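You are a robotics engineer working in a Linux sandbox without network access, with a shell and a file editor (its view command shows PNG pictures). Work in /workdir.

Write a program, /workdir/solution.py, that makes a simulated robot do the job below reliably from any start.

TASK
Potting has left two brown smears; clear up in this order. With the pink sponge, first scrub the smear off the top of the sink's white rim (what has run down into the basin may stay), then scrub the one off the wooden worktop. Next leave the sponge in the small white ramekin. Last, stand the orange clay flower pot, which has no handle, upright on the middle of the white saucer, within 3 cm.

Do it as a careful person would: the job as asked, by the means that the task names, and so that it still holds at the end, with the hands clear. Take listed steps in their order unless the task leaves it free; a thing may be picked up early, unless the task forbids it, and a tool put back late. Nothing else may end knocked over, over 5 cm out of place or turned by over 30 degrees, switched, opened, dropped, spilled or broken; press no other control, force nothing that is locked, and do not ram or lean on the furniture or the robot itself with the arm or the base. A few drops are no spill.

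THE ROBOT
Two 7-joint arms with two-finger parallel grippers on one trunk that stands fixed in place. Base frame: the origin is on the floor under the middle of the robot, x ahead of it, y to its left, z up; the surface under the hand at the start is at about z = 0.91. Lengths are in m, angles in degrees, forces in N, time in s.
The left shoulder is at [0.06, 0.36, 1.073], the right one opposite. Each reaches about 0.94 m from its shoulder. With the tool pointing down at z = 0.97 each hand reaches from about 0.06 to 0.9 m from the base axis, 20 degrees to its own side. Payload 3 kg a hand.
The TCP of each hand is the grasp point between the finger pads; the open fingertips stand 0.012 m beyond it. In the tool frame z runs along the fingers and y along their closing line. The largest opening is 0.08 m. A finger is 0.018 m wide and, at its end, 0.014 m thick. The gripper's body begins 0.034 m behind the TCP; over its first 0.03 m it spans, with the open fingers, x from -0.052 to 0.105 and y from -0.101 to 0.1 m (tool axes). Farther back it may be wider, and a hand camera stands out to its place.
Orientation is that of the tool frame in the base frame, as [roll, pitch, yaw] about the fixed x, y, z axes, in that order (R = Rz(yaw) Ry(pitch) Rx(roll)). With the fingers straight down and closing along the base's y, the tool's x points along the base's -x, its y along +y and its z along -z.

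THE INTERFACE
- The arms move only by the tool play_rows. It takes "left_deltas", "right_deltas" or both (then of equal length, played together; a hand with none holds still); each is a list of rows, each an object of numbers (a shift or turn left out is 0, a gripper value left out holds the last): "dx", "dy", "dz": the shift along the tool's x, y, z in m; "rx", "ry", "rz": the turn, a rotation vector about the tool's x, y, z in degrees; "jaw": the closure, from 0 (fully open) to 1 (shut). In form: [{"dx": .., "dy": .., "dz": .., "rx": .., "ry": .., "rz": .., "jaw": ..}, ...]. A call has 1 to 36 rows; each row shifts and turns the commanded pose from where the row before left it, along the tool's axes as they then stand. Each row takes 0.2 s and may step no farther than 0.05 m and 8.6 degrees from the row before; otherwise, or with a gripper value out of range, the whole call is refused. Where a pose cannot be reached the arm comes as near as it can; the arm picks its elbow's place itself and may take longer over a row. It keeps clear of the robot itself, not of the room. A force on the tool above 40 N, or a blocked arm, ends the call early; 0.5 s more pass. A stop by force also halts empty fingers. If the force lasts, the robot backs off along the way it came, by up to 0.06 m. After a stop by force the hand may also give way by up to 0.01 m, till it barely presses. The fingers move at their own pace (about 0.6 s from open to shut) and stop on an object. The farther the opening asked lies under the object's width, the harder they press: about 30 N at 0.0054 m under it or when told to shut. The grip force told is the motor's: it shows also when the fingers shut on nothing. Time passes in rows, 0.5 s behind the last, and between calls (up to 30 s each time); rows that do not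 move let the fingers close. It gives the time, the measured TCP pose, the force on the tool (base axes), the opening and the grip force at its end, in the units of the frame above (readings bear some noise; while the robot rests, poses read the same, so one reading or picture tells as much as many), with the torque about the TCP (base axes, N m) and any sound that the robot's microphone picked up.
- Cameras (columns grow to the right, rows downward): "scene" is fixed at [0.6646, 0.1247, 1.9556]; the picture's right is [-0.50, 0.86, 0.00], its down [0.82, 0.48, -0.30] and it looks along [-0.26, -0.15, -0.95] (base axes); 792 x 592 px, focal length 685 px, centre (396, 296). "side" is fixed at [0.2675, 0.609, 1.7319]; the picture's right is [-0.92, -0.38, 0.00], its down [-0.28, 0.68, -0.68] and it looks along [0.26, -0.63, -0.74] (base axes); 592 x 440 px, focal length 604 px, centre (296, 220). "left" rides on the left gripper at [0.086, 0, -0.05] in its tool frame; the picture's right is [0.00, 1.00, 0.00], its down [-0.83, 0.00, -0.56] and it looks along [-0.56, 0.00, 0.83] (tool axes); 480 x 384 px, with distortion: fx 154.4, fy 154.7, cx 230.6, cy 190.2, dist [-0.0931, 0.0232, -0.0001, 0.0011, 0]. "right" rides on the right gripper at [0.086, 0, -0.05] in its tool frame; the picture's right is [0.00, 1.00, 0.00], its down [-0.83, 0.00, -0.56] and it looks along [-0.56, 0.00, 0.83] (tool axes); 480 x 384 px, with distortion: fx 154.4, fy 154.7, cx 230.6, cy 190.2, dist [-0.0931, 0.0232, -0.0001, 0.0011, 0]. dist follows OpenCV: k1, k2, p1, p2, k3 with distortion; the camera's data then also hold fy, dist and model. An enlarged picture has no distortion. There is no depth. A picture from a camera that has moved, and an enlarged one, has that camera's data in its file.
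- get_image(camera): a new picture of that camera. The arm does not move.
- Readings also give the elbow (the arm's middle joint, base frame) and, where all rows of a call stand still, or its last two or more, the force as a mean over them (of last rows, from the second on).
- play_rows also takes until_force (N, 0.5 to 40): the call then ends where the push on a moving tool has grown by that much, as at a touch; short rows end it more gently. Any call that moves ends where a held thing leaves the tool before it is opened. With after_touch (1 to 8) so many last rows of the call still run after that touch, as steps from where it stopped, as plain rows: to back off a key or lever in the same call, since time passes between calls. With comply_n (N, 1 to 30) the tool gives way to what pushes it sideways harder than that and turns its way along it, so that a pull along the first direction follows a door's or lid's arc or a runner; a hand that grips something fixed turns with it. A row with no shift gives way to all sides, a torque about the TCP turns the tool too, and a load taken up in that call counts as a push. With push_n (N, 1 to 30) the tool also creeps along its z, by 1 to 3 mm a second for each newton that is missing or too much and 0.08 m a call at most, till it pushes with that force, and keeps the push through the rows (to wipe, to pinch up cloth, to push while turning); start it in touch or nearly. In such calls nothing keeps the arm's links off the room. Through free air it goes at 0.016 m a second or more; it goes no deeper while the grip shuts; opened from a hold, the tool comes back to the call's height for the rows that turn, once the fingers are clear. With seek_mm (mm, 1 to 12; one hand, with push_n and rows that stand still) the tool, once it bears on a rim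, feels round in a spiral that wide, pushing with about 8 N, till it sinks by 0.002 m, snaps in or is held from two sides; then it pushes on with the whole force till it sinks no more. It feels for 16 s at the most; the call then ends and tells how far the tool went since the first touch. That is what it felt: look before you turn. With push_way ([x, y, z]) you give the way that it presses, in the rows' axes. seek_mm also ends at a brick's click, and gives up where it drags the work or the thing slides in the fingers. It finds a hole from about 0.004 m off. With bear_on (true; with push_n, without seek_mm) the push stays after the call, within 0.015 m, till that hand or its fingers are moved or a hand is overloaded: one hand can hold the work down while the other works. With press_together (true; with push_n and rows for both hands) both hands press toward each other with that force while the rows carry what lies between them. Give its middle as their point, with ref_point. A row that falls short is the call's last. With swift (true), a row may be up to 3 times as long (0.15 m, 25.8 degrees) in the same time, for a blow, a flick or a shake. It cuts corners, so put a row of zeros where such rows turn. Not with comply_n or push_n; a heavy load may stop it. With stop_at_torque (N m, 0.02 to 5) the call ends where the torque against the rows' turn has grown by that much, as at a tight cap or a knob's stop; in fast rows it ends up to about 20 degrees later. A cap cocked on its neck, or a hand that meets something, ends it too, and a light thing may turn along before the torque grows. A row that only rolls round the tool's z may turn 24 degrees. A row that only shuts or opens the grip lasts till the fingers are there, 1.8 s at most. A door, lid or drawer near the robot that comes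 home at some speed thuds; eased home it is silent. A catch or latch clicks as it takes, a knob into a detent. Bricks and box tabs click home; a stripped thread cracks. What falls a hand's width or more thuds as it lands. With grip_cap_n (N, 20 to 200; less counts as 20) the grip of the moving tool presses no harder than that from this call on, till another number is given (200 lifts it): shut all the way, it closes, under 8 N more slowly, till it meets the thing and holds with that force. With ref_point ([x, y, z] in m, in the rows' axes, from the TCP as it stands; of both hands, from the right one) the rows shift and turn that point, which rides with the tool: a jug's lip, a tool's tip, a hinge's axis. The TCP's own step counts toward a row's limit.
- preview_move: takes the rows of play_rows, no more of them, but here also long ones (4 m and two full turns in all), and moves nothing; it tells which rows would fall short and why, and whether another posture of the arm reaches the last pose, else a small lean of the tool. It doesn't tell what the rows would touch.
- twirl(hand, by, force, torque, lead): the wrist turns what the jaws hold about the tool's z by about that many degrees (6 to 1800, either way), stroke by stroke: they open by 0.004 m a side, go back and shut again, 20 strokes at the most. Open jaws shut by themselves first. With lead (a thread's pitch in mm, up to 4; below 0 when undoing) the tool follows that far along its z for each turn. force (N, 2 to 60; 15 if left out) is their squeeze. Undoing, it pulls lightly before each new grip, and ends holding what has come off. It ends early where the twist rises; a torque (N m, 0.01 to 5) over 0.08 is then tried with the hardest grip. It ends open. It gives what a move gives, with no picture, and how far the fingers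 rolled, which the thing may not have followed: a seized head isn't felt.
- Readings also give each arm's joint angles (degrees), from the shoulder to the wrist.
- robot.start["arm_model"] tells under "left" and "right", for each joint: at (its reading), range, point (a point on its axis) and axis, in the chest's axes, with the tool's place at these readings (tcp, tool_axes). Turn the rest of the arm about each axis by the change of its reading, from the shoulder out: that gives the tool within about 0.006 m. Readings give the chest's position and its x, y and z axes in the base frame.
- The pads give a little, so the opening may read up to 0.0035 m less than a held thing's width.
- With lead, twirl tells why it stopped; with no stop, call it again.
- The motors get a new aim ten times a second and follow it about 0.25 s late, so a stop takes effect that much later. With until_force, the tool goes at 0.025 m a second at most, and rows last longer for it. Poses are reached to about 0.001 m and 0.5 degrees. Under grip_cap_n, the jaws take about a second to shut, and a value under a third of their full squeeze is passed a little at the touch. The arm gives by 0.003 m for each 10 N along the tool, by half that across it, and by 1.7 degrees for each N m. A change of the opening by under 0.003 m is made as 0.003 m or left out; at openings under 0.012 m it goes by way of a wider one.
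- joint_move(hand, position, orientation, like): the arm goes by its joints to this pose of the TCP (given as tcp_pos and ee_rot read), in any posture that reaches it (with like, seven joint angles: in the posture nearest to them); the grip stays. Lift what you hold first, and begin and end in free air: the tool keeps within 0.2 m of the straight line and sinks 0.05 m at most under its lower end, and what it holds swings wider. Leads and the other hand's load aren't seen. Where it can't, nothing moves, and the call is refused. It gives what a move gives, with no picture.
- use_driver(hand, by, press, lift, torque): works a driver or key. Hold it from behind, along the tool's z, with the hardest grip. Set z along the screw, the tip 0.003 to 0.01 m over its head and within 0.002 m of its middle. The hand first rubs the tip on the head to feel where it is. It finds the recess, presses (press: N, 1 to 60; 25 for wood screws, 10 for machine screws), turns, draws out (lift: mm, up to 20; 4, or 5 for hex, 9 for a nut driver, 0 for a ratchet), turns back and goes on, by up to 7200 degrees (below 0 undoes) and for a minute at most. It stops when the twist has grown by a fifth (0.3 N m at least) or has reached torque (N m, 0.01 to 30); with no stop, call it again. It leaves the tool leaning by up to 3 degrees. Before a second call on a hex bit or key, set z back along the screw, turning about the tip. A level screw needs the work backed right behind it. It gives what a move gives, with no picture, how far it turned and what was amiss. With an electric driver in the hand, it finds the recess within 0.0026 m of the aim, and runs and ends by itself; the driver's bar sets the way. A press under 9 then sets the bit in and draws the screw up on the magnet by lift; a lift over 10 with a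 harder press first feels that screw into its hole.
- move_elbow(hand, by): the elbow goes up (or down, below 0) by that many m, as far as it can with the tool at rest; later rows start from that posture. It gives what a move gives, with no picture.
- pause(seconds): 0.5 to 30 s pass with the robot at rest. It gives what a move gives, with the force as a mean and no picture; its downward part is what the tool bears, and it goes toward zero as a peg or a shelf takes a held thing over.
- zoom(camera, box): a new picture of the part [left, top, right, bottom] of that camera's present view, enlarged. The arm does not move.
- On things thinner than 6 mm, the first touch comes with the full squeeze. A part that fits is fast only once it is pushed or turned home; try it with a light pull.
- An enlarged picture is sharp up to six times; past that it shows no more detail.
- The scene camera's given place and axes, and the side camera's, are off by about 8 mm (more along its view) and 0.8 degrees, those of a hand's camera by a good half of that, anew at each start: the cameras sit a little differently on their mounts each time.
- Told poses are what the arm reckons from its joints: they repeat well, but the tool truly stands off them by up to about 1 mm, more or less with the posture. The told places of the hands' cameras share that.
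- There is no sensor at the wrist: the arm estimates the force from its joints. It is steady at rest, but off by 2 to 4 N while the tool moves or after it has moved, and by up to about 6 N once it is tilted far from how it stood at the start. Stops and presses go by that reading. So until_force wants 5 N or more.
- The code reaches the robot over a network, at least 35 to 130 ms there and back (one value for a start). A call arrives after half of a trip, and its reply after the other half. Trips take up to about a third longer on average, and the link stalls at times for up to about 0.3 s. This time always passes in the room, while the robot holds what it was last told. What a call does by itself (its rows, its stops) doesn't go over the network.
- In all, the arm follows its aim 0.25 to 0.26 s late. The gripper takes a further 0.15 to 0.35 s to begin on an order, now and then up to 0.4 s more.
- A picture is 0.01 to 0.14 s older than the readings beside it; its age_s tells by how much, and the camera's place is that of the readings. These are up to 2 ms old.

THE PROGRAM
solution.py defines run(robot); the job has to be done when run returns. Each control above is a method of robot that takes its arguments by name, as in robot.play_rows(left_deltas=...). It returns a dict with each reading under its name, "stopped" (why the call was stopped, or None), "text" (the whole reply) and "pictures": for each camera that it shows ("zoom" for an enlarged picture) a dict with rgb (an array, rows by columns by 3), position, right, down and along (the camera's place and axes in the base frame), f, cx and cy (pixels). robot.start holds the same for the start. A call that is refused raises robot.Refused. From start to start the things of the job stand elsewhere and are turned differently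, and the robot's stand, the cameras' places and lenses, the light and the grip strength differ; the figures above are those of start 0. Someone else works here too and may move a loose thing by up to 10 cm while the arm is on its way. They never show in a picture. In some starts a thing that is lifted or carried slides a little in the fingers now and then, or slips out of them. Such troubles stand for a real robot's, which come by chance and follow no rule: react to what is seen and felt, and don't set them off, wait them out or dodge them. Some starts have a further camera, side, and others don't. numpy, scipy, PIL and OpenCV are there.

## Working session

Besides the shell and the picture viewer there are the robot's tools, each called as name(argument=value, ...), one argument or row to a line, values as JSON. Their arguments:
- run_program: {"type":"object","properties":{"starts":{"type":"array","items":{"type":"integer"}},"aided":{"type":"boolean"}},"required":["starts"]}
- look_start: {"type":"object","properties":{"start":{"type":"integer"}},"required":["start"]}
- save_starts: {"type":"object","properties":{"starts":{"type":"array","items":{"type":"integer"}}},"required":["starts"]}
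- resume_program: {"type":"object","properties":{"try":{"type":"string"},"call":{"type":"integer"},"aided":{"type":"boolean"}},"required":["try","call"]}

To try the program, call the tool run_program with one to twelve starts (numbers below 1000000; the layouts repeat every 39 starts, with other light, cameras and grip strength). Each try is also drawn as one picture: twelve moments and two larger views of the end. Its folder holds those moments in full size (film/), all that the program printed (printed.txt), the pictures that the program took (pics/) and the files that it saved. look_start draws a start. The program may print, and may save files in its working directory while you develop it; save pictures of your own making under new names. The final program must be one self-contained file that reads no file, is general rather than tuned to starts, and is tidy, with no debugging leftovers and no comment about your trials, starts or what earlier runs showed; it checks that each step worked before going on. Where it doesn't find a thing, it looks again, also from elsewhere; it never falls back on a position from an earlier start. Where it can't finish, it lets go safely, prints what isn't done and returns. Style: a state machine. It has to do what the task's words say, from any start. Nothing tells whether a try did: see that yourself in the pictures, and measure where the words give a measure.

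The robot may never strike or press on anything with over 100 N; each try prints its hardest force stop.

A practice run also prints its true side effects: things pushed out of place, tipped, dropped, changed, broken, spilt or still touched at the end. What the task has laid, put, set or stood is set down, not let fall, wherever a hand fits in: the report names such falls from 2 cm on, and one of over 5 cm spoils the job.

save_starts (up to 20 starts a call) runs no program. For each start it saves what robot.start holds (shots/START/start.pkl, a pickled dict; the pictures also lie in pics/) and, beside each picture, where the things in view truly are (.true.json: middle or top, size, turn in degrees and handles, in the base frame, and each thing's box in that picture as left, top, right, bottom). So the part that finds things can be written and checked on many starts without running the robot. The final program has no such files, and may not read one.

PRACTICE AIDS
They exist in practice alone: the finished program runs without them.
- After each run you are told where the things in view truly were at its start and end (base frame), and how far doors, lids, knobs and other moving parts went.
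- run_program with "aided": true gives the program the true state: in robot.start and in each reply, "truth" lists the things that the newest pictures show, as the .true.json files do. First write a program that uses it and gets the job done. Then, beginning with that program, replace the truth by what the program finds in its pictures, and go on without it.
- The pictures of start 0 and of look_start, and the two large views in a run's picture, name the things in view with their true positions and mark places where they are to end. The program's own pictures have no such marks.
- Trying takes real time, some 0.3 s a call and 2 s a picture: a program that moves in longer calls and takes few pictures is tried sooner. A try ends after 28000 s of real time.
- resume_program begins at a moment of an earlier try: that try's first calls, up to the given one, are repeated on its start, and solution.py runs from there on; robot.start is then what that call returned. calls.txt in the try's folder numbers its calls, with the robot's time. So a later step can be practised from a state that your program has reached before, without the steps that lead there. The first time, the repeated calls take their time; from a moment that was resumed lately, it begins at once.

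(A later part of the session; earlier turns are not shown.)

```bash
cd /workdir; cat dev/build.sh; wc -l dev/src/*; cat dev/src/a_head.py dev/src/b_view.py dev/src/b_zcal.py
```

```text
#!/bin/bash
cd /workdir
if [ "$1" = final ]; then cat dev/src/*.py > solution.py; else cat dev/src/*.py dev/hook.py > solution.py; fi
python3 -m py_compile solution.py && wc -l solution.py
  163 dev/src/a_head.py
  102 dev/src/b_view.py
   63 dev/src/b_zcal.py
   67 dev/src/c_round.py
   95 dev/src/d_sponge.py
  248 dev/src/e_room.py
   81 dev/src/f_arm.py
  677 dev/src/g_job.py
 1496 total
"""Scrub two smears off with the sponge, leave it in the ramekin, stand the flower pot on the saucer.

The right arm does the job and sees it through its hand camera; the left arm only moves aside.
The scene camera tells when someone has moved a thing.
The job itself is the state machine `Job` at the end of this file.
"""
import itertools
import re
from collections import Counter, namedtuple
from enum import Enum, auto

import cv2
import numpy as np
from scipy import ndimage
from scipy.optimize import least_squares
from scipy.spatial.transform import Rotation

# The room and the things (m).
WORKTOP = 0.91
RIM = WORKTOP + 0.02
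BASIN = WORKTOP - 0.11
RIM_WIDTH = 0.03
WORKTOP_DEPTH = 0.615
SPONGE = np.array([0.066, 0.046, 0.025])
FLOOR_THICKNESS = 0.009  # of the saucer and of the ramekin

# A round thing is known by its colour and by the step round its lip: `edge` is the radius of that
# step, and `contrast` the mix of log red, green and blue that rises there on the way outward.
Round = namedtuple("Round", "name radius height colour edge contrast")
SAUCER = Round("saucer", 0.070, 0.020, "white", 0.0712, (0.4, 0, -1))
POT = Round("flower pot", 0.045, 0.080, "clay", 0.040, (0, 1, 0))
RAMEKIN = Round("ramekin", 0.042, 0.045, "white", 0.0425, (0.6, 0, -1))
POT_FOOT = 0.040  # radius

# The robot (m, degrees).
SHOULDER = np.array([0.06, -0.36, 1.073])
WRIST_BEHIND_TCP = 0.207
WRIST_OFF_AXIS = 0.088
WRIST_REACH = (0.24, 0.70)  # from the shoulder
YAW_RANGE = (-110, 170)
CAMERA = np.array([0.086, 0.0, -0.05])
FULL_OPENING = 0.08
FINGERTIP = 0.012
THIN = 0.016  # an opening under this is no hold of the sponge


class Setback(Exception):
    """Something went otherwise than planned; the job can go on from a fresh look."""


class NotFound(Setback):
    """Something does not show in the pictures."""

    def __str__(self):
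        return f"the {self.args[0]} was not found"


# ---------------------------------------------------------------- geometry

def heading(degrees):
    """Unit vector(s) in the floor plane."""
    angle = np.radians(degrees)
    return np.stack([np.cos(angle), np.sin(angle)], -1)


def at_height(xy, z):
    xy = np.asarray(xy, float)[..., :2]
    return np.concatenate([xy, np.full(xy.shape[:-1] + (1,), z)], -1)


def distance(a, b):
    """In the floor plane."""
    return np.linalg.norm(np.asarray(a)[..., :2] - np.asarray(b)[..., :2], axis=-1)


def pose(xy, z, yaw, lean=0.0):
    """A pose of the hand: its camera faces toward `yaw`, its wrist leans back from there by `lean`."""
    return np.array([xy[0], xy[1], z, yaw, lean], float)


def raised(hand_pose, by):
    return hand_pose + [0, 0, by, 0, 0]


def tool_axes(poses):
    angles = np.stack([poses[..., 3], 180 - poses[..., 4]], -1)
    return Rotation.from_euler("ZY", angles.reshape(-1, 2), degrees=True).as_matrix().reshape(poses.shape[:-1] + (3, 3))


def yaws_like(yaw, period):
    """The yaws within the wrist's range that differ from this one by whole periods."""
    return np.arange(YAW_RANGE[0] + (yaw - YAW_RANGE[0]) % period, YAW_RANGE[1], period)


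def overreach(poses, spare=0.0):
    """By how much the poses lie outside the arm's easy reach, if that ends `spare` short."""
    way, axis = poses[..., :3] - SHOULDER, tool_axes(poses)[..., 2]
    reach = np.hypot(np.sum(way * axis, -1) - WRIST_BEHIND_TCP, np.linalg.norm(np.cross(way, axis), axis=-1) - WRIST_OFF_AXIS)
    return np.abs(reach - np.clip(reach, WRIST_REACH[0], WRIST_REACH[1] - spare))


def corners(low, high):
    return np.array(list(itertools.product(*zip(low, high))), float)


def box_surface(low, high, spacing):
    counts = np.ceil(np.subtract(high, low) / spacing).astype(int) + 1
    points = np.array(list(itertools.product(*map(np.linspace, low, high, counts))))
    return points[np.any((points == low) | (points == high), axis=1)]


def finger_boxes(opening):
    boxes = []
    for side in (1, -1):
        for half_width, thickness, z0, z1 in ((0.009, 0.014, -0.004, FINGERTIP), (0.0105, 0.026, -0.034, -0.004)):
            y0, y1 = sorted((side * opening / 2, side * (opening / 2 + thickness)))
            boxes.append(((-half_width, y0, z0), (half_width, y1, z1)))
    return boxes


def hand_points(opening):
    """Points on the fingers, the body, the camera and the wrist, in the tool frame."""
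    body = (((-0.031, -0.102, -0.07), (0.031, 0.102, -0.034)), ((-0.052, -0.02, -0.08), (-0.028, 0.02, -0.044)),
            ((0.03, -0.014, -0.081), (0.105, 0.014, -0.045)), ((-0.06, -0.06, -0.15), (0.06, 0.06, -0.12)))
    return np.concatenate([box_surface(*box, 0.016) for box in finger_boxes(opening)]
                          + [box_surface(*box, 0.03) for box in body])


class Grid:
    """A raster over the floor plane; rows run along x, columns along y."""

    def __init__(self, low, high, cell):
        self.low, self.cell = np.array(low, float), cell
        self.x, self.y = np.meshgrid(*(np.arange(a, b, cell) for a, b in zip(low, high)), indexing="ij")
        self.xy = np.stack([self.x, self.y], -1)

    @classmethod
    def around(cls, centre, reach, cell):
        return cls(np.subtract(centre[:2], reach), np.add(centre[:2], reach), cell)

    def at(self, z):
        return at_height(self.xy, z)

    def distance(self, centre):
        return np.hypot(self.x - centre[0], self.y - centre[1])

    def index(self, xy):
        cells = np.rint((np.asarray(xy)[..., :2] - self.low) / self.cell).astype(int)
        return tuple(np.moveaxis(np.clip(cells, 0, np.array(self.x.shape) - 1), -1, 0))

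    def disc(self, diameter):
        steps = np.arange(-round(diameter / 2 / self.cell), round(diameter / 2 / self.cell) + 1)
        return (np.hypot(steps, steps[:, None]) < steps[-1] + 0.45).astype(np.uint8)

    def opened(self, mask, diameter):
        """The mask without its parts that are narrower than `diameter`."""
        return cv2.morphologyEx(mask.astype(np.uint8), cv2.MORPH_OPEN, self.disc(diameter)) > 0


def largest_patch(mask):
    labels, count = ndimage.label(mask, np.ones((3, 3)))
    return labels == 1 + np.argmax(np.bincount(labels.ravel())[1:]) if count else mask


# ---------------------------------------------------------------- pictures

class View:
    """One picture: its geometry and what colour each pixel has. `opening` is given for the hand camera's."""

    def __init__(self, picture, opening=None):
        self.log = np.log(cv2.GaussianBlur(np.asarray(picture["rgb"], np.float32), (0, 0), 0.6) + 8)
        self.chroma = self.log[..., :2] - self.log[..., 1:]
        self.told_position = np.array(picture["position"], float)
        self.told_axes = np.array([picture[key] for key in ("right", "down", "along")], float)
        self.focal = np.array([picture["f"], picture.get("fy", picture["f"])])
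        self.centre = np.array([picture["cx"], picture["cy"]])
        self.distortion = np.array(picture.get("dist", np.zeros(5)), float)
        self.opening = opening
        self.remount(np.zeros(6))

    def remount(self, mount):
        """Apply the mount's error: a rotation vector and a shift, both in the camera's axes."""
        self.axes = Rotation.from_rotvec(mount[:3]).as_matrix() @ self.told_axes
        self.position = self.told_position + mount[3:] @ self.told_axes

    def interpret(self, mount, wood):
        """Sort the pixels by their tint against the wood's, and mask the hand out."""
        self.remount(mount)
        self.red, self.yellow = np.moveaxis(self.chroma - wood, -1, 0)
        self.warmth = self.red - 0.55 * self.yellow
        woody = (np.abs(self.red) < 0.1) & (np.abs(self.yellow) < 0.15)
        self.light = self.log[..., 0] - np.median(self.log[..., 0][woody] if woody.any() else self.log[..., 0])
        self.colours = {
            "pink": (self.warmth > 0.4) & (self.yellow < -0.42),
            "clay": (self.warmth > 0.16) & (self.yellow > -0.34),
            "white": (self.red < -0.13) & (self.yellow < -0.2) & (self.light > -0.75),
            "wood": (np.abs(self.warmth) < 0.11) & (self.light > -0.9) & (self.yellow > -0.3),
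        }
        self.open = np.ones(woody.shape, bool) if self.opening is None else self.beside_hand()
        return self

    def beside_hand(self):
        hand = np.zeros(self.log.shape[:2], np.uint8)
        along = np.array([-0.56, 0.0, 0.83])
        in_tool = np.array([[0.0, 1.0, 0.0], [-along[2], 0.0, along[0]], along])
        for box in finger_boxes(self.opening):
            points = self.told_position + (corners(*box) - CAMERA) @ in_tool.T @ self.told_axes
            cv2.fillConvexPoly(hand, cv2.convexHull(self.pixels(points).astype(np.int32)), 1)
        hand[int(self.centre[1] + 0.8 * self.focal[1]):] = 1
        hand[0], hand[:, 0], hand[:, -1] = 1, 1, 1
        return cv2.dilate(hand, np.ones((9, 9), np.uint8)) == 0

    def slopes(self, points):
        """Where points lie in the ideal, undistorted picture of focal length 1."""
        seen = (points - self.position) @ self.axes.T
        return np.clip(seen[..., :2] / np.maximum(seen[..., 2:], 1e-4), -9, 9)

    def pixels(self, points):
        x, y = np.moveaxis(self.slopes(points), -1, 0)
        k1, k2, p1, p2, k3 = self.distortion
        r2 = x * x + y * y
        radial = 1 + r2 * (k1 + r2 * (k2 + r2 * k3))
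        bent = np.stack([x * radial + 2 * p1 * x * y + p2 * (r2 + 2 * x * x),
                         y * radial + 2 * p2 * x * y + p1 * (r2 + 2 * y * y)], -1)
        return self.centre + self.focal * bent

    def undistort(self, pixels):
        lens = np.array([[self.focal[0], 0, self.centre[0]], [0, self.focal[1], self.centre[1]], [0, 0, 1]])
        until = (cv2.TERM_CRITERIA_COUNT, 30, 0)
        pixels = np.asarray(pixels, float).reshape(-1, 1, 2)
        return cv2.undistortPointsIter(pixels, lens, self.distortion, None, None, until)[:, 0]

    def on_plane(self, slopes, z):
        """Where the rays with these slopes meet the level plane at height z."""
        rays = at_height(slopes, 1.0) @ self.axes
        return self.position[:2] + rays[..., :2] * (z - self.position[2]) / np.minimum(rays[..., 2:], -1e-3)

    def sample(self, points, *layers):
        """The layers' values at a 2-D array of points; 0 outside the picture."""
        where = self.pixels(points).astype(np.float32)
        return [cv2.remap(np.asarray(layer, np.float32), where, None, cv2.INTER_LINEAR) for layer in layers]

    def near_side(self, colour):
        """The pixels of the largest patch of a colour that lie on the camera's side of the fingers."""
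        pixels = self.colours[colour].copy()
        pixels[int(self.centre[1] + 0.25 * self.focal[1]):] = False
        return largest_patch(pixels)

    def clear_of(self, *colours):
        """The pixels that show neither the hand nor anything of these colours."""
        hidden = np.zeros(self.open.shape, np.uint8)
        for colour in colours:
            hidden |= cv2.morphologyEx(self.colours[colour].astype(np.uint8), cv2.MORPH_OPEN, np.ones((3, 3), np.uint8))
        return self.open & (cv2.dilate(hidden, np.ones((7, 7), np.uint8)) == 0)


def wood_tint(views):
    """The commonest warm tint in these views, which is the worktop's."""
    tints = np.concatenate([view.chroma[::3, ::3].reshape(-1, 2) for view in views])
    tints = tints[(tints[:, 0] > 0.12) & (tints[:, 1] > 0.2)]
    tint = np.median(tints, axis=0)
    for reach in (0.15, 0.1, 0.1):
        tint = np.median(tints[np.linalg.norm(tints - tint, axis=1) < reach], axis=0)
    return tint


# ---------------------------------------------------------------- the camera's mount

def grain(view, grid):
    """The worktop's grain as seen from straight above, and where the view shows it."""
    flat = view.open & ~view.colours["white"] & (view.warmth < 0.22) & (view.light > -1.3)
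    seen, shade = view.sample(grid.at(WORKTOP), flat, view.log[..., 1])
    seen = cv2.erode((seen > 0.99).astype(np.float32), grid.disc(0.012))
    fine, coarse = (cv2.GaussianBlur(shade * seen, (0, 0), size) / (cv2.GaussianBlur(seen, (0, 0), size) + 1e-3)
                    for size in (0.0015 / grid.cell, 0.006 / grid.cell))
    return np.tanh((fine - coarse) / 0.03) * seen, seen


def matching_patches(first, second, grid, search):
    """Patches of grain that two views share: their place in each, and how firmly they fix it."""
    half, reach = int(0.03 / grid.cell), int(search / grid.cell)
    margin = half + reach
    for row, column in itertools.product(*(range(margin, size - margin, half) for size in grid.x.shape)):
        patch = np.s_[row - half:row + half + 1, column - half:column + half + 1]
        if np.mean(first[1][patch] * second[1][patch]) < 0.6:
            continue
        window = second[0][row - margin:row + margin + 1, column - margin:column + margin + 1]
        likeness = cv2.matchTemplate(window, first[0][patch], cv2.TM_CCORR_NORMED)
        i, j = np.unravel_index(np.argmax(likeness), likeness.shape)
        if likeness[i, j] < 0.55 or not (0 < i < 2 * reach and 0 < j < 2 * reach):
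            continue
        peak = likeness[i - 1:i + 2, j - 1:j + 2]
        twist = (peak[0, 2] + peak[2, 0] - peak[0, 0] - peak[2, 2]) / 4
        bend = np.array([[-np.diff(peak[:, 1], 2)[0], twist], [twist, -np.diff(peak[1], 2)[0]]])
        if np.linalg.eigvalsh(bend)[0] > 1e-3:
            shift = np.linalg.solve(bend, [(peak[2, 1] - peak[0, 1]) / 2, (peak[1, 2] - peak[1, 0]) / 2])
            here = grid.xy[row, column]
            yield here, here + (shift + (i - reach, j - reach)) * grid.cell, np.linalg.cholesky(bend)


def calibrate(views):
    """The mount's error that makes the worktop's grain coincide in all views."""
    grid = Grid((0.15, -0.5), (0.95, 0.15), 0.002)
    spread_of_mount = np.array([0.01] * 3 + [0.005] * 3)
    mount = np.zeros(6)
    for search, tolerance in ((0.03, 0.6), (0.008, 0.2)):
        grains = [grain(view, grid) for view in views]
        pairs = []
        for a, b in itertools.combinations(range(len(views)), 2):
            found = list(matching_patches(grains[a], grains[b], grid, search))
            if found:
                in_a, in_b, firmness = map(np.array, zip(*found))
                pairs.append((views[a], views[a].slopes(at_height(in_a, WORKTOP)),
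                              views[b], views[b].slopes(at_height(in_b, WORKTOP)), firmness))

        def misfit(guess):
            for view in views:
                view.remount(guess)
            gaps = [1000 * np.einsum("ni,nij->nj", a.on_plane(in_a, WORKTOP) - b.on_plane(in_b, WORKTOP), firmness)
                    for a, in_a, b, in_b, firmness in pairs]
            return np.concatenate([gap.ravel() for gap in gaps] + [0.3 * tolerance * guess / spread_of_mount])

        for loss in ("soft_l1", "cauchy"):
            mount = least_squares(misfit, mount, loss=loss, f_scale=tolerance, x_scale=spread_of_mount).x
    if np.sum(np.abs(misfit(mount)) < 2 * tolerance) < 300:
        raise NotFound("grain of the worktop")
    return mount
```

```bash
cd /workdir; cat dev/src/c_round.py dev/src/d_sponge.py
```

```text
# ---------------------------------------------------------------- finding the round things

def unhidden(view, kind):
    return view.clear_of("pink") if kind.colour == "clay" else view.clear_of("pink", "clay")


def round_scores(views, kind, grid, base=WORKTOP):
    """For each cell, how much the views look as if the thing stood there (0 to 1)."""
    spokes = heading(np.arange(0, 360, 10.0))
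    total, weight = 0.0, 0.0
    for view in views:
        seen, shade, colour = view.sample(grid.at(base + kind.height), unhidden(view, kind),
                                          view.log @ kind.contrast, view.colours[kind.colour])
        seen = cv2.erode(seen, np.ones((3, 3)))
        slope = np.stack(np.gradient(cv2.GaussianBlur(shade, (0, 0), 0.0015 / grid.cell), grid.cell), -1)
        slope *= (seen / np.sqrt(np.sum(slope ** 2, -1) + 12 ** 2))[..., None]
        step = cover = 0.0
        for spoke in spokes:
            outward = np.maximum(slope @ spoke, 0) ** 2
            step = step + shifted(outward, spoke * kind.edge / grid.cell)
            cover = cover + shifted(seen, spoke * kind.edge / grid.cell)
        disc = grid.disc(2 * kind.edge).astype(np.float32)
        filled, shown = (cv2.filter2D(layer, -1, disc / disc.sum()) for layer in (colour * seen, seen))
        total = total + step * filled / np.maximum(shown, 0.03)
        weight = weight + cover
    return total / np.maximum(weight, 0.3 * len(spokes) * len(views))


def shifted(layer, cells):
    """The layer as it is that many cells farther on."""
    shift = np.float32([[1, 0, -cells[1]], [0, 1, -cells[0]]])
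    return cv2.warpAffine(layer.astype(np.float32), shift, layer.shape[::-1])


def lip_points(view, kind, centre, reach, base=WORKTOP):
    """Points of the step round the lip, within `reach` of where a thing at `centre` would show it."""
    offsets = np.linspace(-reach - 0.002, reach + 0.002, 41)
    spokes = heading(np.arange(0, 360, 4.0))
    points = at_height(centre + spokes[:, None] * (kind.edge + offsets)[:, None], base + kind.height)
    seen, shade = view.sample(points, unhidden(view, kind), view.log @ kind.contrast)
    pitch = offsets[1] - offsets[0]
    step = ndimage.gaussian_filter(shade, (0.7, 0.0007 / pitch), order=(0, 1), mode=("wrap", "nearest")) / pitch
    step *= ndimage.minimum_filter1d(seen, 3, axis=1) > 0.9
    best = np.argmax(step * np.exp(-0.5 * (offsets / reach) ** 2), axis=1)
    for _ in range(6):
        best = np.clip(best, 1, len(offsets) - 2)
        near = np.take_along_axis(step, best[:, None] + [-1, 0, 1], 1)
        best = best + np.argmax(near, axis=1) - 1
    bend = near[:, 0] - 2 * near[:, 1] + near[:, 2]
    good = (near.min(axis=1) > 0) & (near[:, 1] > 15) & (np.argmax(near, axis=1) == 1) & (bend < 0)
    radii = kind.edge + offsets[best[good]] + 0.5 * pitch * (near[good, 0] - near[good, 2]) / bend[good]
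    return centre + spokes[good] * radii[:, None]


def fit_round(views, kind, centre, base=WORKTOP):
    """The middle of the lip's circle, and the share of that circle which the views bear out."""
    for reach in (0.005, 0.003):
        points = np.concatenate([lip_points(view, kind, centre, reach, base) for view in views])
        if len(points) < 12:
            return centre, 0.0
        fit = least_squares(lambda c: 1000 * (np.linalg.norm(points - c, axis=1) - kind.edge), centre,
                            loss="cauchy", f_scale=1.0, x_scale=0.001)
        centre = fit.x
    arms = (points - centre)[np.abs(fit.fun) < 2.0]
    return centre, len(set(np.degrees(np.arctan2(arms[:, 1], arms[:, 0])) // 6)) / 60


# ---------------------------------------------------------------- fitting shapes to outlines

# `size` is the length, width and height as the sponge lies; `yaw` is the direction of its length.
Sponge = namedtuple("Sponge", "centre yaw size misfit")
# `foot` is the middle of the pot's underside; `tilt` is a level rotation vector.
Pot = namedtuple("Pot", "foot tilt misfit")
Outline = namedtuple("Outline", "view slopes extents unhidden")
AROUND = heading(np.arange(0, 360, 7.5))


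def outline(view, colour):
    """The largest patch of a colour: how far it extends each way, and whether it truly ends there."""
    mask = (view.colours[colour] & view.open).astype(np.uint8)
    for operation in (cv2.MORPH_CLOSE, cv2.MORPH_OPEN):
        mask = cv2.morphologyEx(mask, operation, np.ones((3, 3), np.uint8))
    contour = max(cv2.findContours(mask, cv2.RETR_EXTERNAL, cv2.CHAIN_APPROX_NONE)[0], key=cv2.contourArea, default=None)
    if contour is None or cv2.contourArea(contour) < 40:
        return None
    pixels = contour[:, 0]
    inner = cv2.erode(view.open.astype(np.uint8), np.ones((5, 5), np.uint8))[pixels[:, 1], pixels[:, 0]] > 0
    slopes = view.undistort(pixels)
    reach = slopes @ AROUND.T
    return Outline(view, slopes, reach.max(axis=0), inner[reach.argmax(axis=0)])


def outline_gaps(outlines, points):
    """How far (mm) the hull of the points stands out over the outlines, each way in each view."""
    return np.concatenate([((found.view.slopes(points) @ AROUND.T).max(axis=0) - found.extents)[found.unhidden]
                           * 1000 * ((points.mean(axis=0) - found.view.position) @ found.view.axes[2])
                           for found in outlines])


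def sponge_points(centre, yaw, size):
    """Points whose hull is the sponge, a box with rounded edges."""
    half = size / 2 + 0.0005
    box = np.concatenate([corners(bevel - half, half - bevel) for bevel in 0.002 * (1 - np.eye(3))])
    return centre + Rotation.from_euler("z", yaw, degrees=True).apply(box)


def fit_sponge(views, floors_near):
    """The pose in which the sponge, resting on one of its faces, best fills its outline in the views."""
    outlines = [found for view in views if (found := outline(view, "pink")) and found.unhidden.mean() > 0.4]
    if not outlines:
        return None
    best = max(outlines, key=lambda found: found.unhidden.mean() * len(found.slopes))
    fits = []
    for floor, order in itertools.product((WORKTOP, RIM, WORKTOP + RAMEKIN.height, BASIN), ([0, 1, 2], [0, 2, 1], [1, 2, 0])):
        size = SPONGE[order]
        z = floor + size[2] / 2
        start = best.view.on_plane(best.slopes, z).mean(axis=0)
        if not np.any(np.abs(floors_near(start) - floor) < 0.002):
            continue

        def gaps(guess):
            return outline_gaps(outlines, sponge_points(at_height(guess, z), guess[2], size))

        yaw = min(range(0, 180, 15), key=lambda turn: np.std(gaps([*start, turn])))
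        fit = least_squares(gaps, [*start, yaw], loss="soft_l1", f_scale=0.7, x_scale=[0.001, 0.001, 1])
        fits.append(Sponge(at_height(fit.x, z), fit.x[2], size, np.mean(np.abs(fit.fun))))
    return min(fits, key=lambda fit: fit.misfit, default=None)


def pot_points(foot, tilt, heights=(0, POT.height / 2, POT.height)):
    """Points on the pot, ring by ring."""
    rings = [at_height(AROUND[::2] * np.interp(z, (0, POT.height), (POT_FOOT, POT.radius)), z) for z in heights]
    return foot + Rotation.from_rotvec([*tilt, 0]).apply(np.concatenate(rings))


def pot_ends(points):
    """The middles of the foot and of the lip, from the pot's points."""
    return points.reshape(3, -1, 3).mean(axis=1)[[0, -1]]


def lip_shift(pot, other):
    """How far the lips of two poses of the pot lie apart at the most."""
    lips = [pot_points(each.foot, each.tilt, [POT.height]) for each in (pot, other)]
    return np.linalg.norm(lips[0] - lips[1], axis=1).max()


def fit_pot(view, foot, tilt):
    """The pot that best fills its outline in a close view, starting from a guess; None if it does not show."""
    found = outline(view, "clay")
    if found is None or found.unhidden.mean() < 0.4:
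        return None
    slack = np.array([0.001] * 3 + [0.02] * 2)

    def gaps(off):
        return np.concatenate([outline_gaps([found], pot_points(foot + off[:3], tilt + off[3:])), off / slack])

    off = np.zeros(5)
    for tolerance in (5.0, 1.0):
        fit = least_squares(gaps, off, loss="cauchy", f_scale=tolerance, x_scale=slack)
        off = fit.x
    return Pot(foot + off[:3], tilt + off[3:], np.median(np.abs(fit.fun[:-5])))
```

```bash
cd /workdir; cat dev/src/e_room.py dev/src/f_arm.py
```

```text
# ---------------------------------------------------------------- the room

def layers(views, points, values, usable=lambda view: view.open):
    """What each view shows at the points, stacked; NaN where it does not see them."""
    stack = []
    for view in views:
        seen, value = view.sample(points, usable(view), values(view))
        stack.append(np.where(seen > 0.99, value, np.nan))
    return np.array(stack)


def median_of(stack, least=1, upper=False):
    """The lower or upper median over the views that see a point; 0 where fewer than `least` do."""
    count = np.sum(np.isfinite(stack), axis=0)
    middle = np.take_along_axis(np.sort(stack, axis=0), np.maximum(count - 1 + upper, 0)[None] // 2, 0)[0]
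    return np.where(count >= least, middle, 0.0)


class Room:
    """The worktop, the sink on its left and all that stands there, as a map of heights."""

    LEDGE = 0.14  # the sink's back ledge, which bears the plug and the taps
    TALL = 1.6

    def __init__(self, views):
        self.grid = Grid((0.1, -0.65), (1.1, 0.6), 0.003)
        self.things = {}
        self.astray = None  # a thing that has left its place and is not yet found again
        self.trace_edges(views)
        along, across = self.measure(self.grid.xy)
        self.worktop = (along > self.front) & (along < self.back) & (across < 0)
        self.built = np.where(self.worktop, WORKTOP, 0.0)
        self.built[(along > self.front - 0.03) & (across >= 0)] = RIM
        self.built[(along > self.front + 0.01) & (across > RIM_WIDTH)] = BASIN
        self.built[(along > self.back - self.LEDGE) & (across > RIM_WIDTH)] = RIM + 0.05
        self.built[(along > self.back - 1.5 * self.LEDGE) & (across > 0.2) | (along >= self.back)] = self.TALL
        self.clutter = np.zeros_like(self.built)
        self.littered = np.zeros_like(self.worktop)

    def trace_edges(self, views):
        """Find the rim's outer edge, and the worktop's front and back."""
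        grid = self.grid
        wood = layers(views, grid.at(WORKTOP), lambda view: view.colours["wood"] & (view.yellow > -0.17))
        wood = largest_patch(grid.opened(median_of(wood, 2) > 0.5, 0.018))
        white = median_of(layers(views, grid.at(RIM), lambda view: view.colours["white"])) > 0.5
        plain = median_of(layers(views, grid.at(WORKTOP), lambda view: view.colours["wood"]), upper=True) > 0.5
        last_wood = np.where(largest_patch(grid.opened(plain, 0.012)), grid.y, -np.inf).max(axis=1)
        first_white = np.where(white & (grid.y > last_wood[:, None] - 0.005), grid.y, np.inf).min(axis=1)
        rows = wood.any(axis=1) & (first_white < last_wood + 0.03)
        if rows.sum() * grid.cell < 0.25:
            raise NotFound("rim of the sink")
        x, y = grid.x[rows, 0], first_white[rows]
        line = least_squares(lambda p: p[0] + p[1] * (x - x.mean()) - y, [np.median(y), 0.0],
                             loss="cauchy", f_scale=0.0015).x
        self.origin = np.array([x.mean(), line[0]])
        self.yaw = np.degrees(np.arctan(line[1]))
        self.axes = heading([self.yaw, self.yaw + 90])
        along, across = self.measure(grid.xy)
        strip = wood & (across > -0.25) & (across < -0.02)
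        columns = strip.any(axis=0)
        self.front = np.percentile(np.where(strip, along, np.inf).min(axis=0)[columns], 30)
        self.back = self.front + WORKTOP_DEPTH

    def measure(self, xy):
        """How far points lie along the rim, and across it from its outer edge toward the basin."""
        return np.moveaxis((np.asarray(xy)[..., :2] - self.origin) @ self.axes.T, -1, 0)

    def place(self, along, across):
        return self.origin + np.stack(np.broadcast_arrays(along, across), -1) @ self.axes

    def base(self, kind, centre):
        """The height that a round thing at `centre` stands on."""
        on_saucer = kind is POT and SAUCER in self.things and distance(centre, self.things[SAUCER]) < SAUCER.radius
        return WORKTOP + on_saucer * FLOOR_THICKNESS

    def floors_near(self, xy):
        return np.unique(self.heights(clutter=False)[self.grid.distance(xy) < 0.02])

    def sight(self, kind, views, near=None):
        """Where the views show a round thing: still at `near`, else round it, or anywhere; None if nowhere."""
        grid, base = self.grid, WORKTOP
        if near is not None:
            grid, base = Grid.around(near, 0.18, 0.002), self.base(kind, near)
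            centre, share = fit_round(views, kind, near, base)
            if share > 0.45 and distance(centre, near) < 0.004:
                return centre
        cells = self.grid.index(grid.xy)
        possible = self.worktop[cells] & (self.clutter[cells] < WORKTOP + 0.05) & (self.measure(grid.xy)[1] < -0.02)
        for other, centre in self.things.items():
            if other is not kind and other.colour == kind.colour:
                possible &= grid.distance(centre) > other.radius + kind.radius - 0.01
                in_line = views[-1].on_plane(views[-1].slopes(at_height(centre, WORKTOP + other.height)), base + kind.height)
                possible &= grid.distance(in_line) > kind.radius
        scores = round_scores(views, kind, grid, base) * possible
        best = np.unravel_index(np.argmax(scores), scores.shape)
        if scores[best] < 0.5:
            return None
        centre, share = fit_round(views, kind, grid.xy[best], self.base(kind, grid.xy[best]))
        return centre if share > 0.25 else None

    def align(self, view):
        """The mount's error that makes a fixed camera's view show the round things at their places."""
        shifts = []
        for kind, centre in self.things.items():
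            grid = Grid.around(centre, kind.radius + 0.05, 0.002)
            scores = round_scores([view], kind, grid) * (grid.distance(centre) < 0.045)
            shifts.append(centre - grid.xy[np.unravel_index(np.argmax(scores), scores.shape)])
        return np.concatenate([np.zeros(3), view.told_axes @ at_height(np.median(shifts, axis=0), 0)])

    def vacated(self, kind, view):
        """Whether the view shows bare wood where a round thing should stand."""
        centre = self.things[kind]
        grid = Grid.around(centre, kind.radius, 0.003)
        wood, = view.sample(grid.at(self.base(kind, centre) + kind.height / 2), view.colours["wood"])
        self.dbg = kind.name, round(float(wood[grid.distance(centre) < 0.7 * kind.radius].mean()), 2)
        return wood[grid.distance(centre) < 0.7 * kind.radius].mean() > 0.15

    def carve(self, views, flat):
        """Map the things that are no part of the job: they reach up to where a view sees wood past them."""
        solid = self.worktop & ~flat & (self.measure(self.grid.xy)[0] < self.back - 0.015)
        for kind, centre in self.things.items():
            solid &= self.grid.distance(centre) > kind.radius + 0.015
        wood = layers(views, self.grid.at(WORKTOP + 0.003), lambda view: view.colours["wood"])
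        self.littered = solid & (np.sum(wood < 0.5, axis=0) >= np.sum(wood >= 0.5, axis=0))
        bare = [cv2.erode((view.colours["wood"] & view.open).astype(np.uint8), np.ones((2, 2), np.uint8)) for view in views]
        clutter = np.zeros(solid.shape, np.float32)
        for z in np.arange(WORKTOP, WORKTOP + 0.26, 0.015):
            for view, wood in zip(views, bare):
                solid &= view.sample(self.grid.at(z), wood)[0] < 0.5
            solid = self.grid.opened(solid, 0.012)
            clutter[solid] = z + 0.015
        self.clutter = cv2.dilate(clutter, self.grid.disc(0.03))

    def heights(self, without=(), clutter=True):
        heights = np.maximum(self.built, self.clutter * clutter)
        for kind, centre in self.things.items():
            if kind not in without:
                covered = self.grid.distance(centre) < kind.radius + 0.004 * (kind is POT) + 0.1 * (kind is self.astray)
                heights[covered] = np.maximum(heights[covered], self.base(kind, centre) + kind.height)
        return heights.astype(np.float32)

    # ------------------------------------------------------------ smears

    def in_sight(self, view, points):
        """Whether no round thing stands between the camera and the points."""
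        free = np.ones(points.shape[:-1], bool)
        for kind, centre in self.things.items():
            for share in (0.0, 0.33, 0.67, 1.0):
                rise = (WORKTOP + share * kind.height - points[..., 2:]) / (view.position[2] - points[..., 2:])
                free &= distance(points + np.maximum(rise, 0) * (view.position - points), centre) > kind.radius + 0.005
        return free

    def stain(self, views, points):
        """How much browner than the surface at large each view shows the points; NaN where they are hidden."""
        stack = layers(views, points, lambda view: (view.red + view.yellow) / 2, lambda view: view.clear_of("pink"))
        for view, layer in zip(views, stack):
            layer[~self.in_sight(view, points)] = np.nan
        return stack

    def worktop_smear(self, views):
        """The points of the largest flat brown patch on the worktop."""
        points = self.grid.at(WORKTOP)
        brown = (median_of(self.stain(views, points), 2, upper=True) > 0.16) & self.worktop
        brown &= median_of(layers(views, points, lambda view: view.yellow - 0.55 * view.red), 2, upper=True) > 0
        brown &= self.measure(points)[1] < -0.01
        return self.grid.xy[largest_patch(self.grid.opened(brown, 0.012))]

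    def worktop_rest(self, views, smear):
        """The brown points in and round a smear's place, and the share of that place which was seen."""
        grid = Grid(smear.min(axis=0) - 0.045, smear.max(axis=0) + 0.045, 0.001)
        along, across = self.measure(grid.xy)
        stack = self.stain(views, grid.at(WORKTOP))
        stack[:, (along < self.front + 0.006) | (across > -0.008) | (self.clutter[self.grid.index(grid.xy)] > 0)] = np.nan
        for layer in stack:
            if np.isfinite(layer).any():
                layer -= np.nanmedian(layer)
        elsewhere = np.ones(grid.x.shape, bool)
        elsewhere[grid.index(smear)] = False
        seen = np.isfinite(stack).any(axis=0)[~elsewhere].mean()
        least = np.where(ndimage.distance_transform_edt(elsewhere) * grid.cell < 0.01, 0.1, 0.18)
        self.dbg = median_of(stack)
        return grid.xy[grid.opened(median_of(stack) > least, 0.002)], seen

    def rim_smear(self, views, start, end, least):
        """The places along the rim where its top is browner than bare by `least`, and the share seen."""
        along = np.arange(start, end, 0.001)
        stack = self.stain(views, at_height(self.place(along[:, None], np.arange(0.004, RIM_WIDTH - 0.003, 0.001)), RIM))
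        for layer in stack:
            if np.isfinite(layer).any():
                layer -= np.nanpercentile(layer, 20)
        brown = ndimage.binary_opening(median_of(stack) > least, np.ones((3, 3)))
        self.dbg = median_of(stack)
        return along[brown.any(axis=1)], np.isfinite(stack).any(axis=0).mean()

    # ------------------------------------------------------------ keeping clear

    def lowest(self, poses, body, heights, margins):
        """For each margin and pose, the lowest TCP height that keeps the body's points that far off the heights."""
        points = body @ np.swapaxes(tool_axes(poses), -1, -2)
        cells = self.grid.index(points[..., :2] + poses[..., None, :2])
        return [np.max(cv2.dilate(heights, self.grid.disc(2 * margin))[cells] - points[..., 2], axis=-1) + 0.8 * margin
                for margin in margins]

    def clearance(self, poses, body, floor, without=()):
        """How far the body stays from all that is higher than `floor`, up to 18 mm; minus infinity if it collides."""
        heights = self.heights(without)
        heights[heights < floor + 0.002] = 0
        margins = (0, 0.003, 0.006, 0.009, 0.012, 0.018)
        clearance = np.full(poses.shape[:-1], -np.inf)
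        for margin, lowest in zip(margins, self.lowest(poses, body, heights, margins)):
            clearance[lowest <= poses[..., 2]] = margin
        return clearance

    def route(self, start, goal, body, heights, margin, stay_low):
        """Poses from above `start` to above `goal` that keep clear; with `stay_low`, rather round things than over."""
        vias = [(start[:2] + goal[:2]) / 2]
        if stay_low:
            lattice = self.grid.xy[::10, ::10][self.worktop[::10, ::10]]
            vias += list(lattice[distance(lattice, start) + distance(lattice, goal) < distance(start, goal) + 0.14])
        count = int((distance(start, goal) + 0.002 * np.abs(goal - start)[3:].max()) / 0.012) + 4
        shares = np.linspace(0, 1, count)
        paths = np.array([np.linspace(start, goal, count)] * len(vias))
        for path, via in zip(paths, vias):
            legs = np.cumsum([0, distance(start, via) + 1e-6, distance(via, goal) + 1e-6])
            for axis in (0, 1):
                path[:, axis] = np.interp(shares * legs[-1], legs, (start[axis], via[axis], goal[axis]))
        apart = np.maximum(np.abs(shares - shares[:, None]) * (count - 1) - 1, 0) * 0.015
        lengths = distance(paths[:, 1:], paths[:, :-1]).sum(axis=1)
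        for needed in self.lowest(paths, body, heights, (margin, margin / 2, 0.003)):
            levels = np.maximum(paths[..., 2], np.max(needed[:, None, :] - apart, axis=-1))
            best = np.argmin(lengths + 4 * levels.max(axis=1) + 4 * levels.mean(axis=1))
            if levels[best].max() < max(1.25, start[2], goal[2]) + 0.01:
                paths[best, :, 2] = levels[best]
                return paths[best]
        raise Setback("no free way for the hand")

    def space(self, keep_off=(), without=()):
        """For each cell, how far round it the worktop is bare and free of the points `keep_off`."""
        bare = (np.abs(self.heights(without) - WORKTOP) < 0.002) & ~self.littered
        for points in keep_off:
            bare[self.grid.index(points)] = False
        return ndimage.distance_transform_edt(bare) * self.grid.cell

    def best_spots(self, worth, count=25):
        """The places, spread over a coarse lattice, where the map `worth` is highest."""
        worth = (worth - (self.grid.distance(SHOULDER) > 0.72))[::6, ::6]
        return self.grid.xy[::6, ::6].reshape(-1, 2)[np.argsort(-worth.ravel())[:count]]

# ---------------------------------------------------------------- the arm

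class Arm:
    """One arm, moved through poses given in the base frame."""

    ROWS_PER_CALL = 36
    TURN_PER_ROW = 7.5

    def __init__(self, robot, side):
        self.robot, self.side, self.reply = robot, side, robot.start

    def read(self, name):
        return np.array(self.reply[f"{self.side}_{name}"], float)

    @property
    def axes(self):
        return Rotation.from_euler("xyz", self.read("ee_rot"), degrees=True).as_matrix()

    @property
    def pose(self):
        axes, position = self.axes, self.read("tcp_pos")
        yaw = (np.degrees(np.arctan2(-axes[0, 1], axes[1, 1])) + 150) % 360 - 150
        return pose(position, position[2], yaw, np.degrees(np.arctan2(axes[:2, 2] @ heading(yaw), -axes[2, 2])))

    @property
    def opening(self):
        return float(self.read("opening"))

    def to_base(self, points):
        return self.read("tcp_pos") + points @ self.axes.T

    def to_tool(self, points):
        return (points - self.read("tcp_pos")) @ self.axes

    @property
    def presses(self):
        """Whether the fingers press on something."""
        return self.read("grip_force") > 0.7

    def play(self, rows, **options):
        """Play the rows; returns why they were stopped, or None."""
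        self.reply = self.robot.play_rows(**{f"{self.side}_deltas": rows}, **options)
        return self.reply["stopped"]

    def rows_through(self, poses):
        path = np.array([self.pose, *poses])
        axes = np.array([self.axes, *tool_axes(path[1:])])
        shifts = np.einsum("ni,nij->nj", np.diff(path[:, :3], axis=0), axes[:-1])
        turns = Rotation.from_matrix(np.swapaxes(axes[:-1], 1, 2) @ axes[1:]).as_rotvec(degrees=True)
        return [dict(zip(("dx", "dy", "dz", "rx", "ry", "rz"), row)) for row in np.hstack([shifts, turns]).tolist()]

    def in_steps(self, waypoints, step):
        poses = [self.pose]
        for goal in waypoints:
            way = goal - poses[-1]
            count = max(np.linalg.norm(way[:3]) / step, np.linalg.norm(way[3:]) / self.TURN_PER_ROW)
            poses.extend(np.linspace(poses[-1], goal, int(count) + 2)[1:])
        return poses[1:]

    def move(self, waypoints, step, **options):
        """Go straight from waypoint to waypoint, by at most `step` in each row; returns why it stopped, or None."""
        while len(waypoints):
            poses = self.in_steps(waypoints, step * 1.001)
            played = self.ROWS_PER_CALL
            stopped = self.play(self.rows_through(poses[:played]), **options)
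            if stopped:
                # Foam is told as lost whenever it gives way, though the fingers still press on it.
                row = re.search(r"row (\d+)", stopped)
                if not (row and "left the tool" in stopped and self.presses and self.opening > THIN):
                    return stopped
                played = min(int(row[1]), max(len(poses) - 1, 1))
            waypoints = poses[played:]
        return None

    def set_opening(self, opening, rows=1):
        """Bring the fingers to this opening, over so many rows."""
        closures = np.clip(1 - np.linspace(self.opening, opening, rows + 1)[1:] / FULL_OPENING, 0, 1)
        if self.play([{"jaw": float(closure)} for closure in closures] + [{}, {}]):
            self.play([{"jaw": float(closures[-1])}, {}, {}])
```

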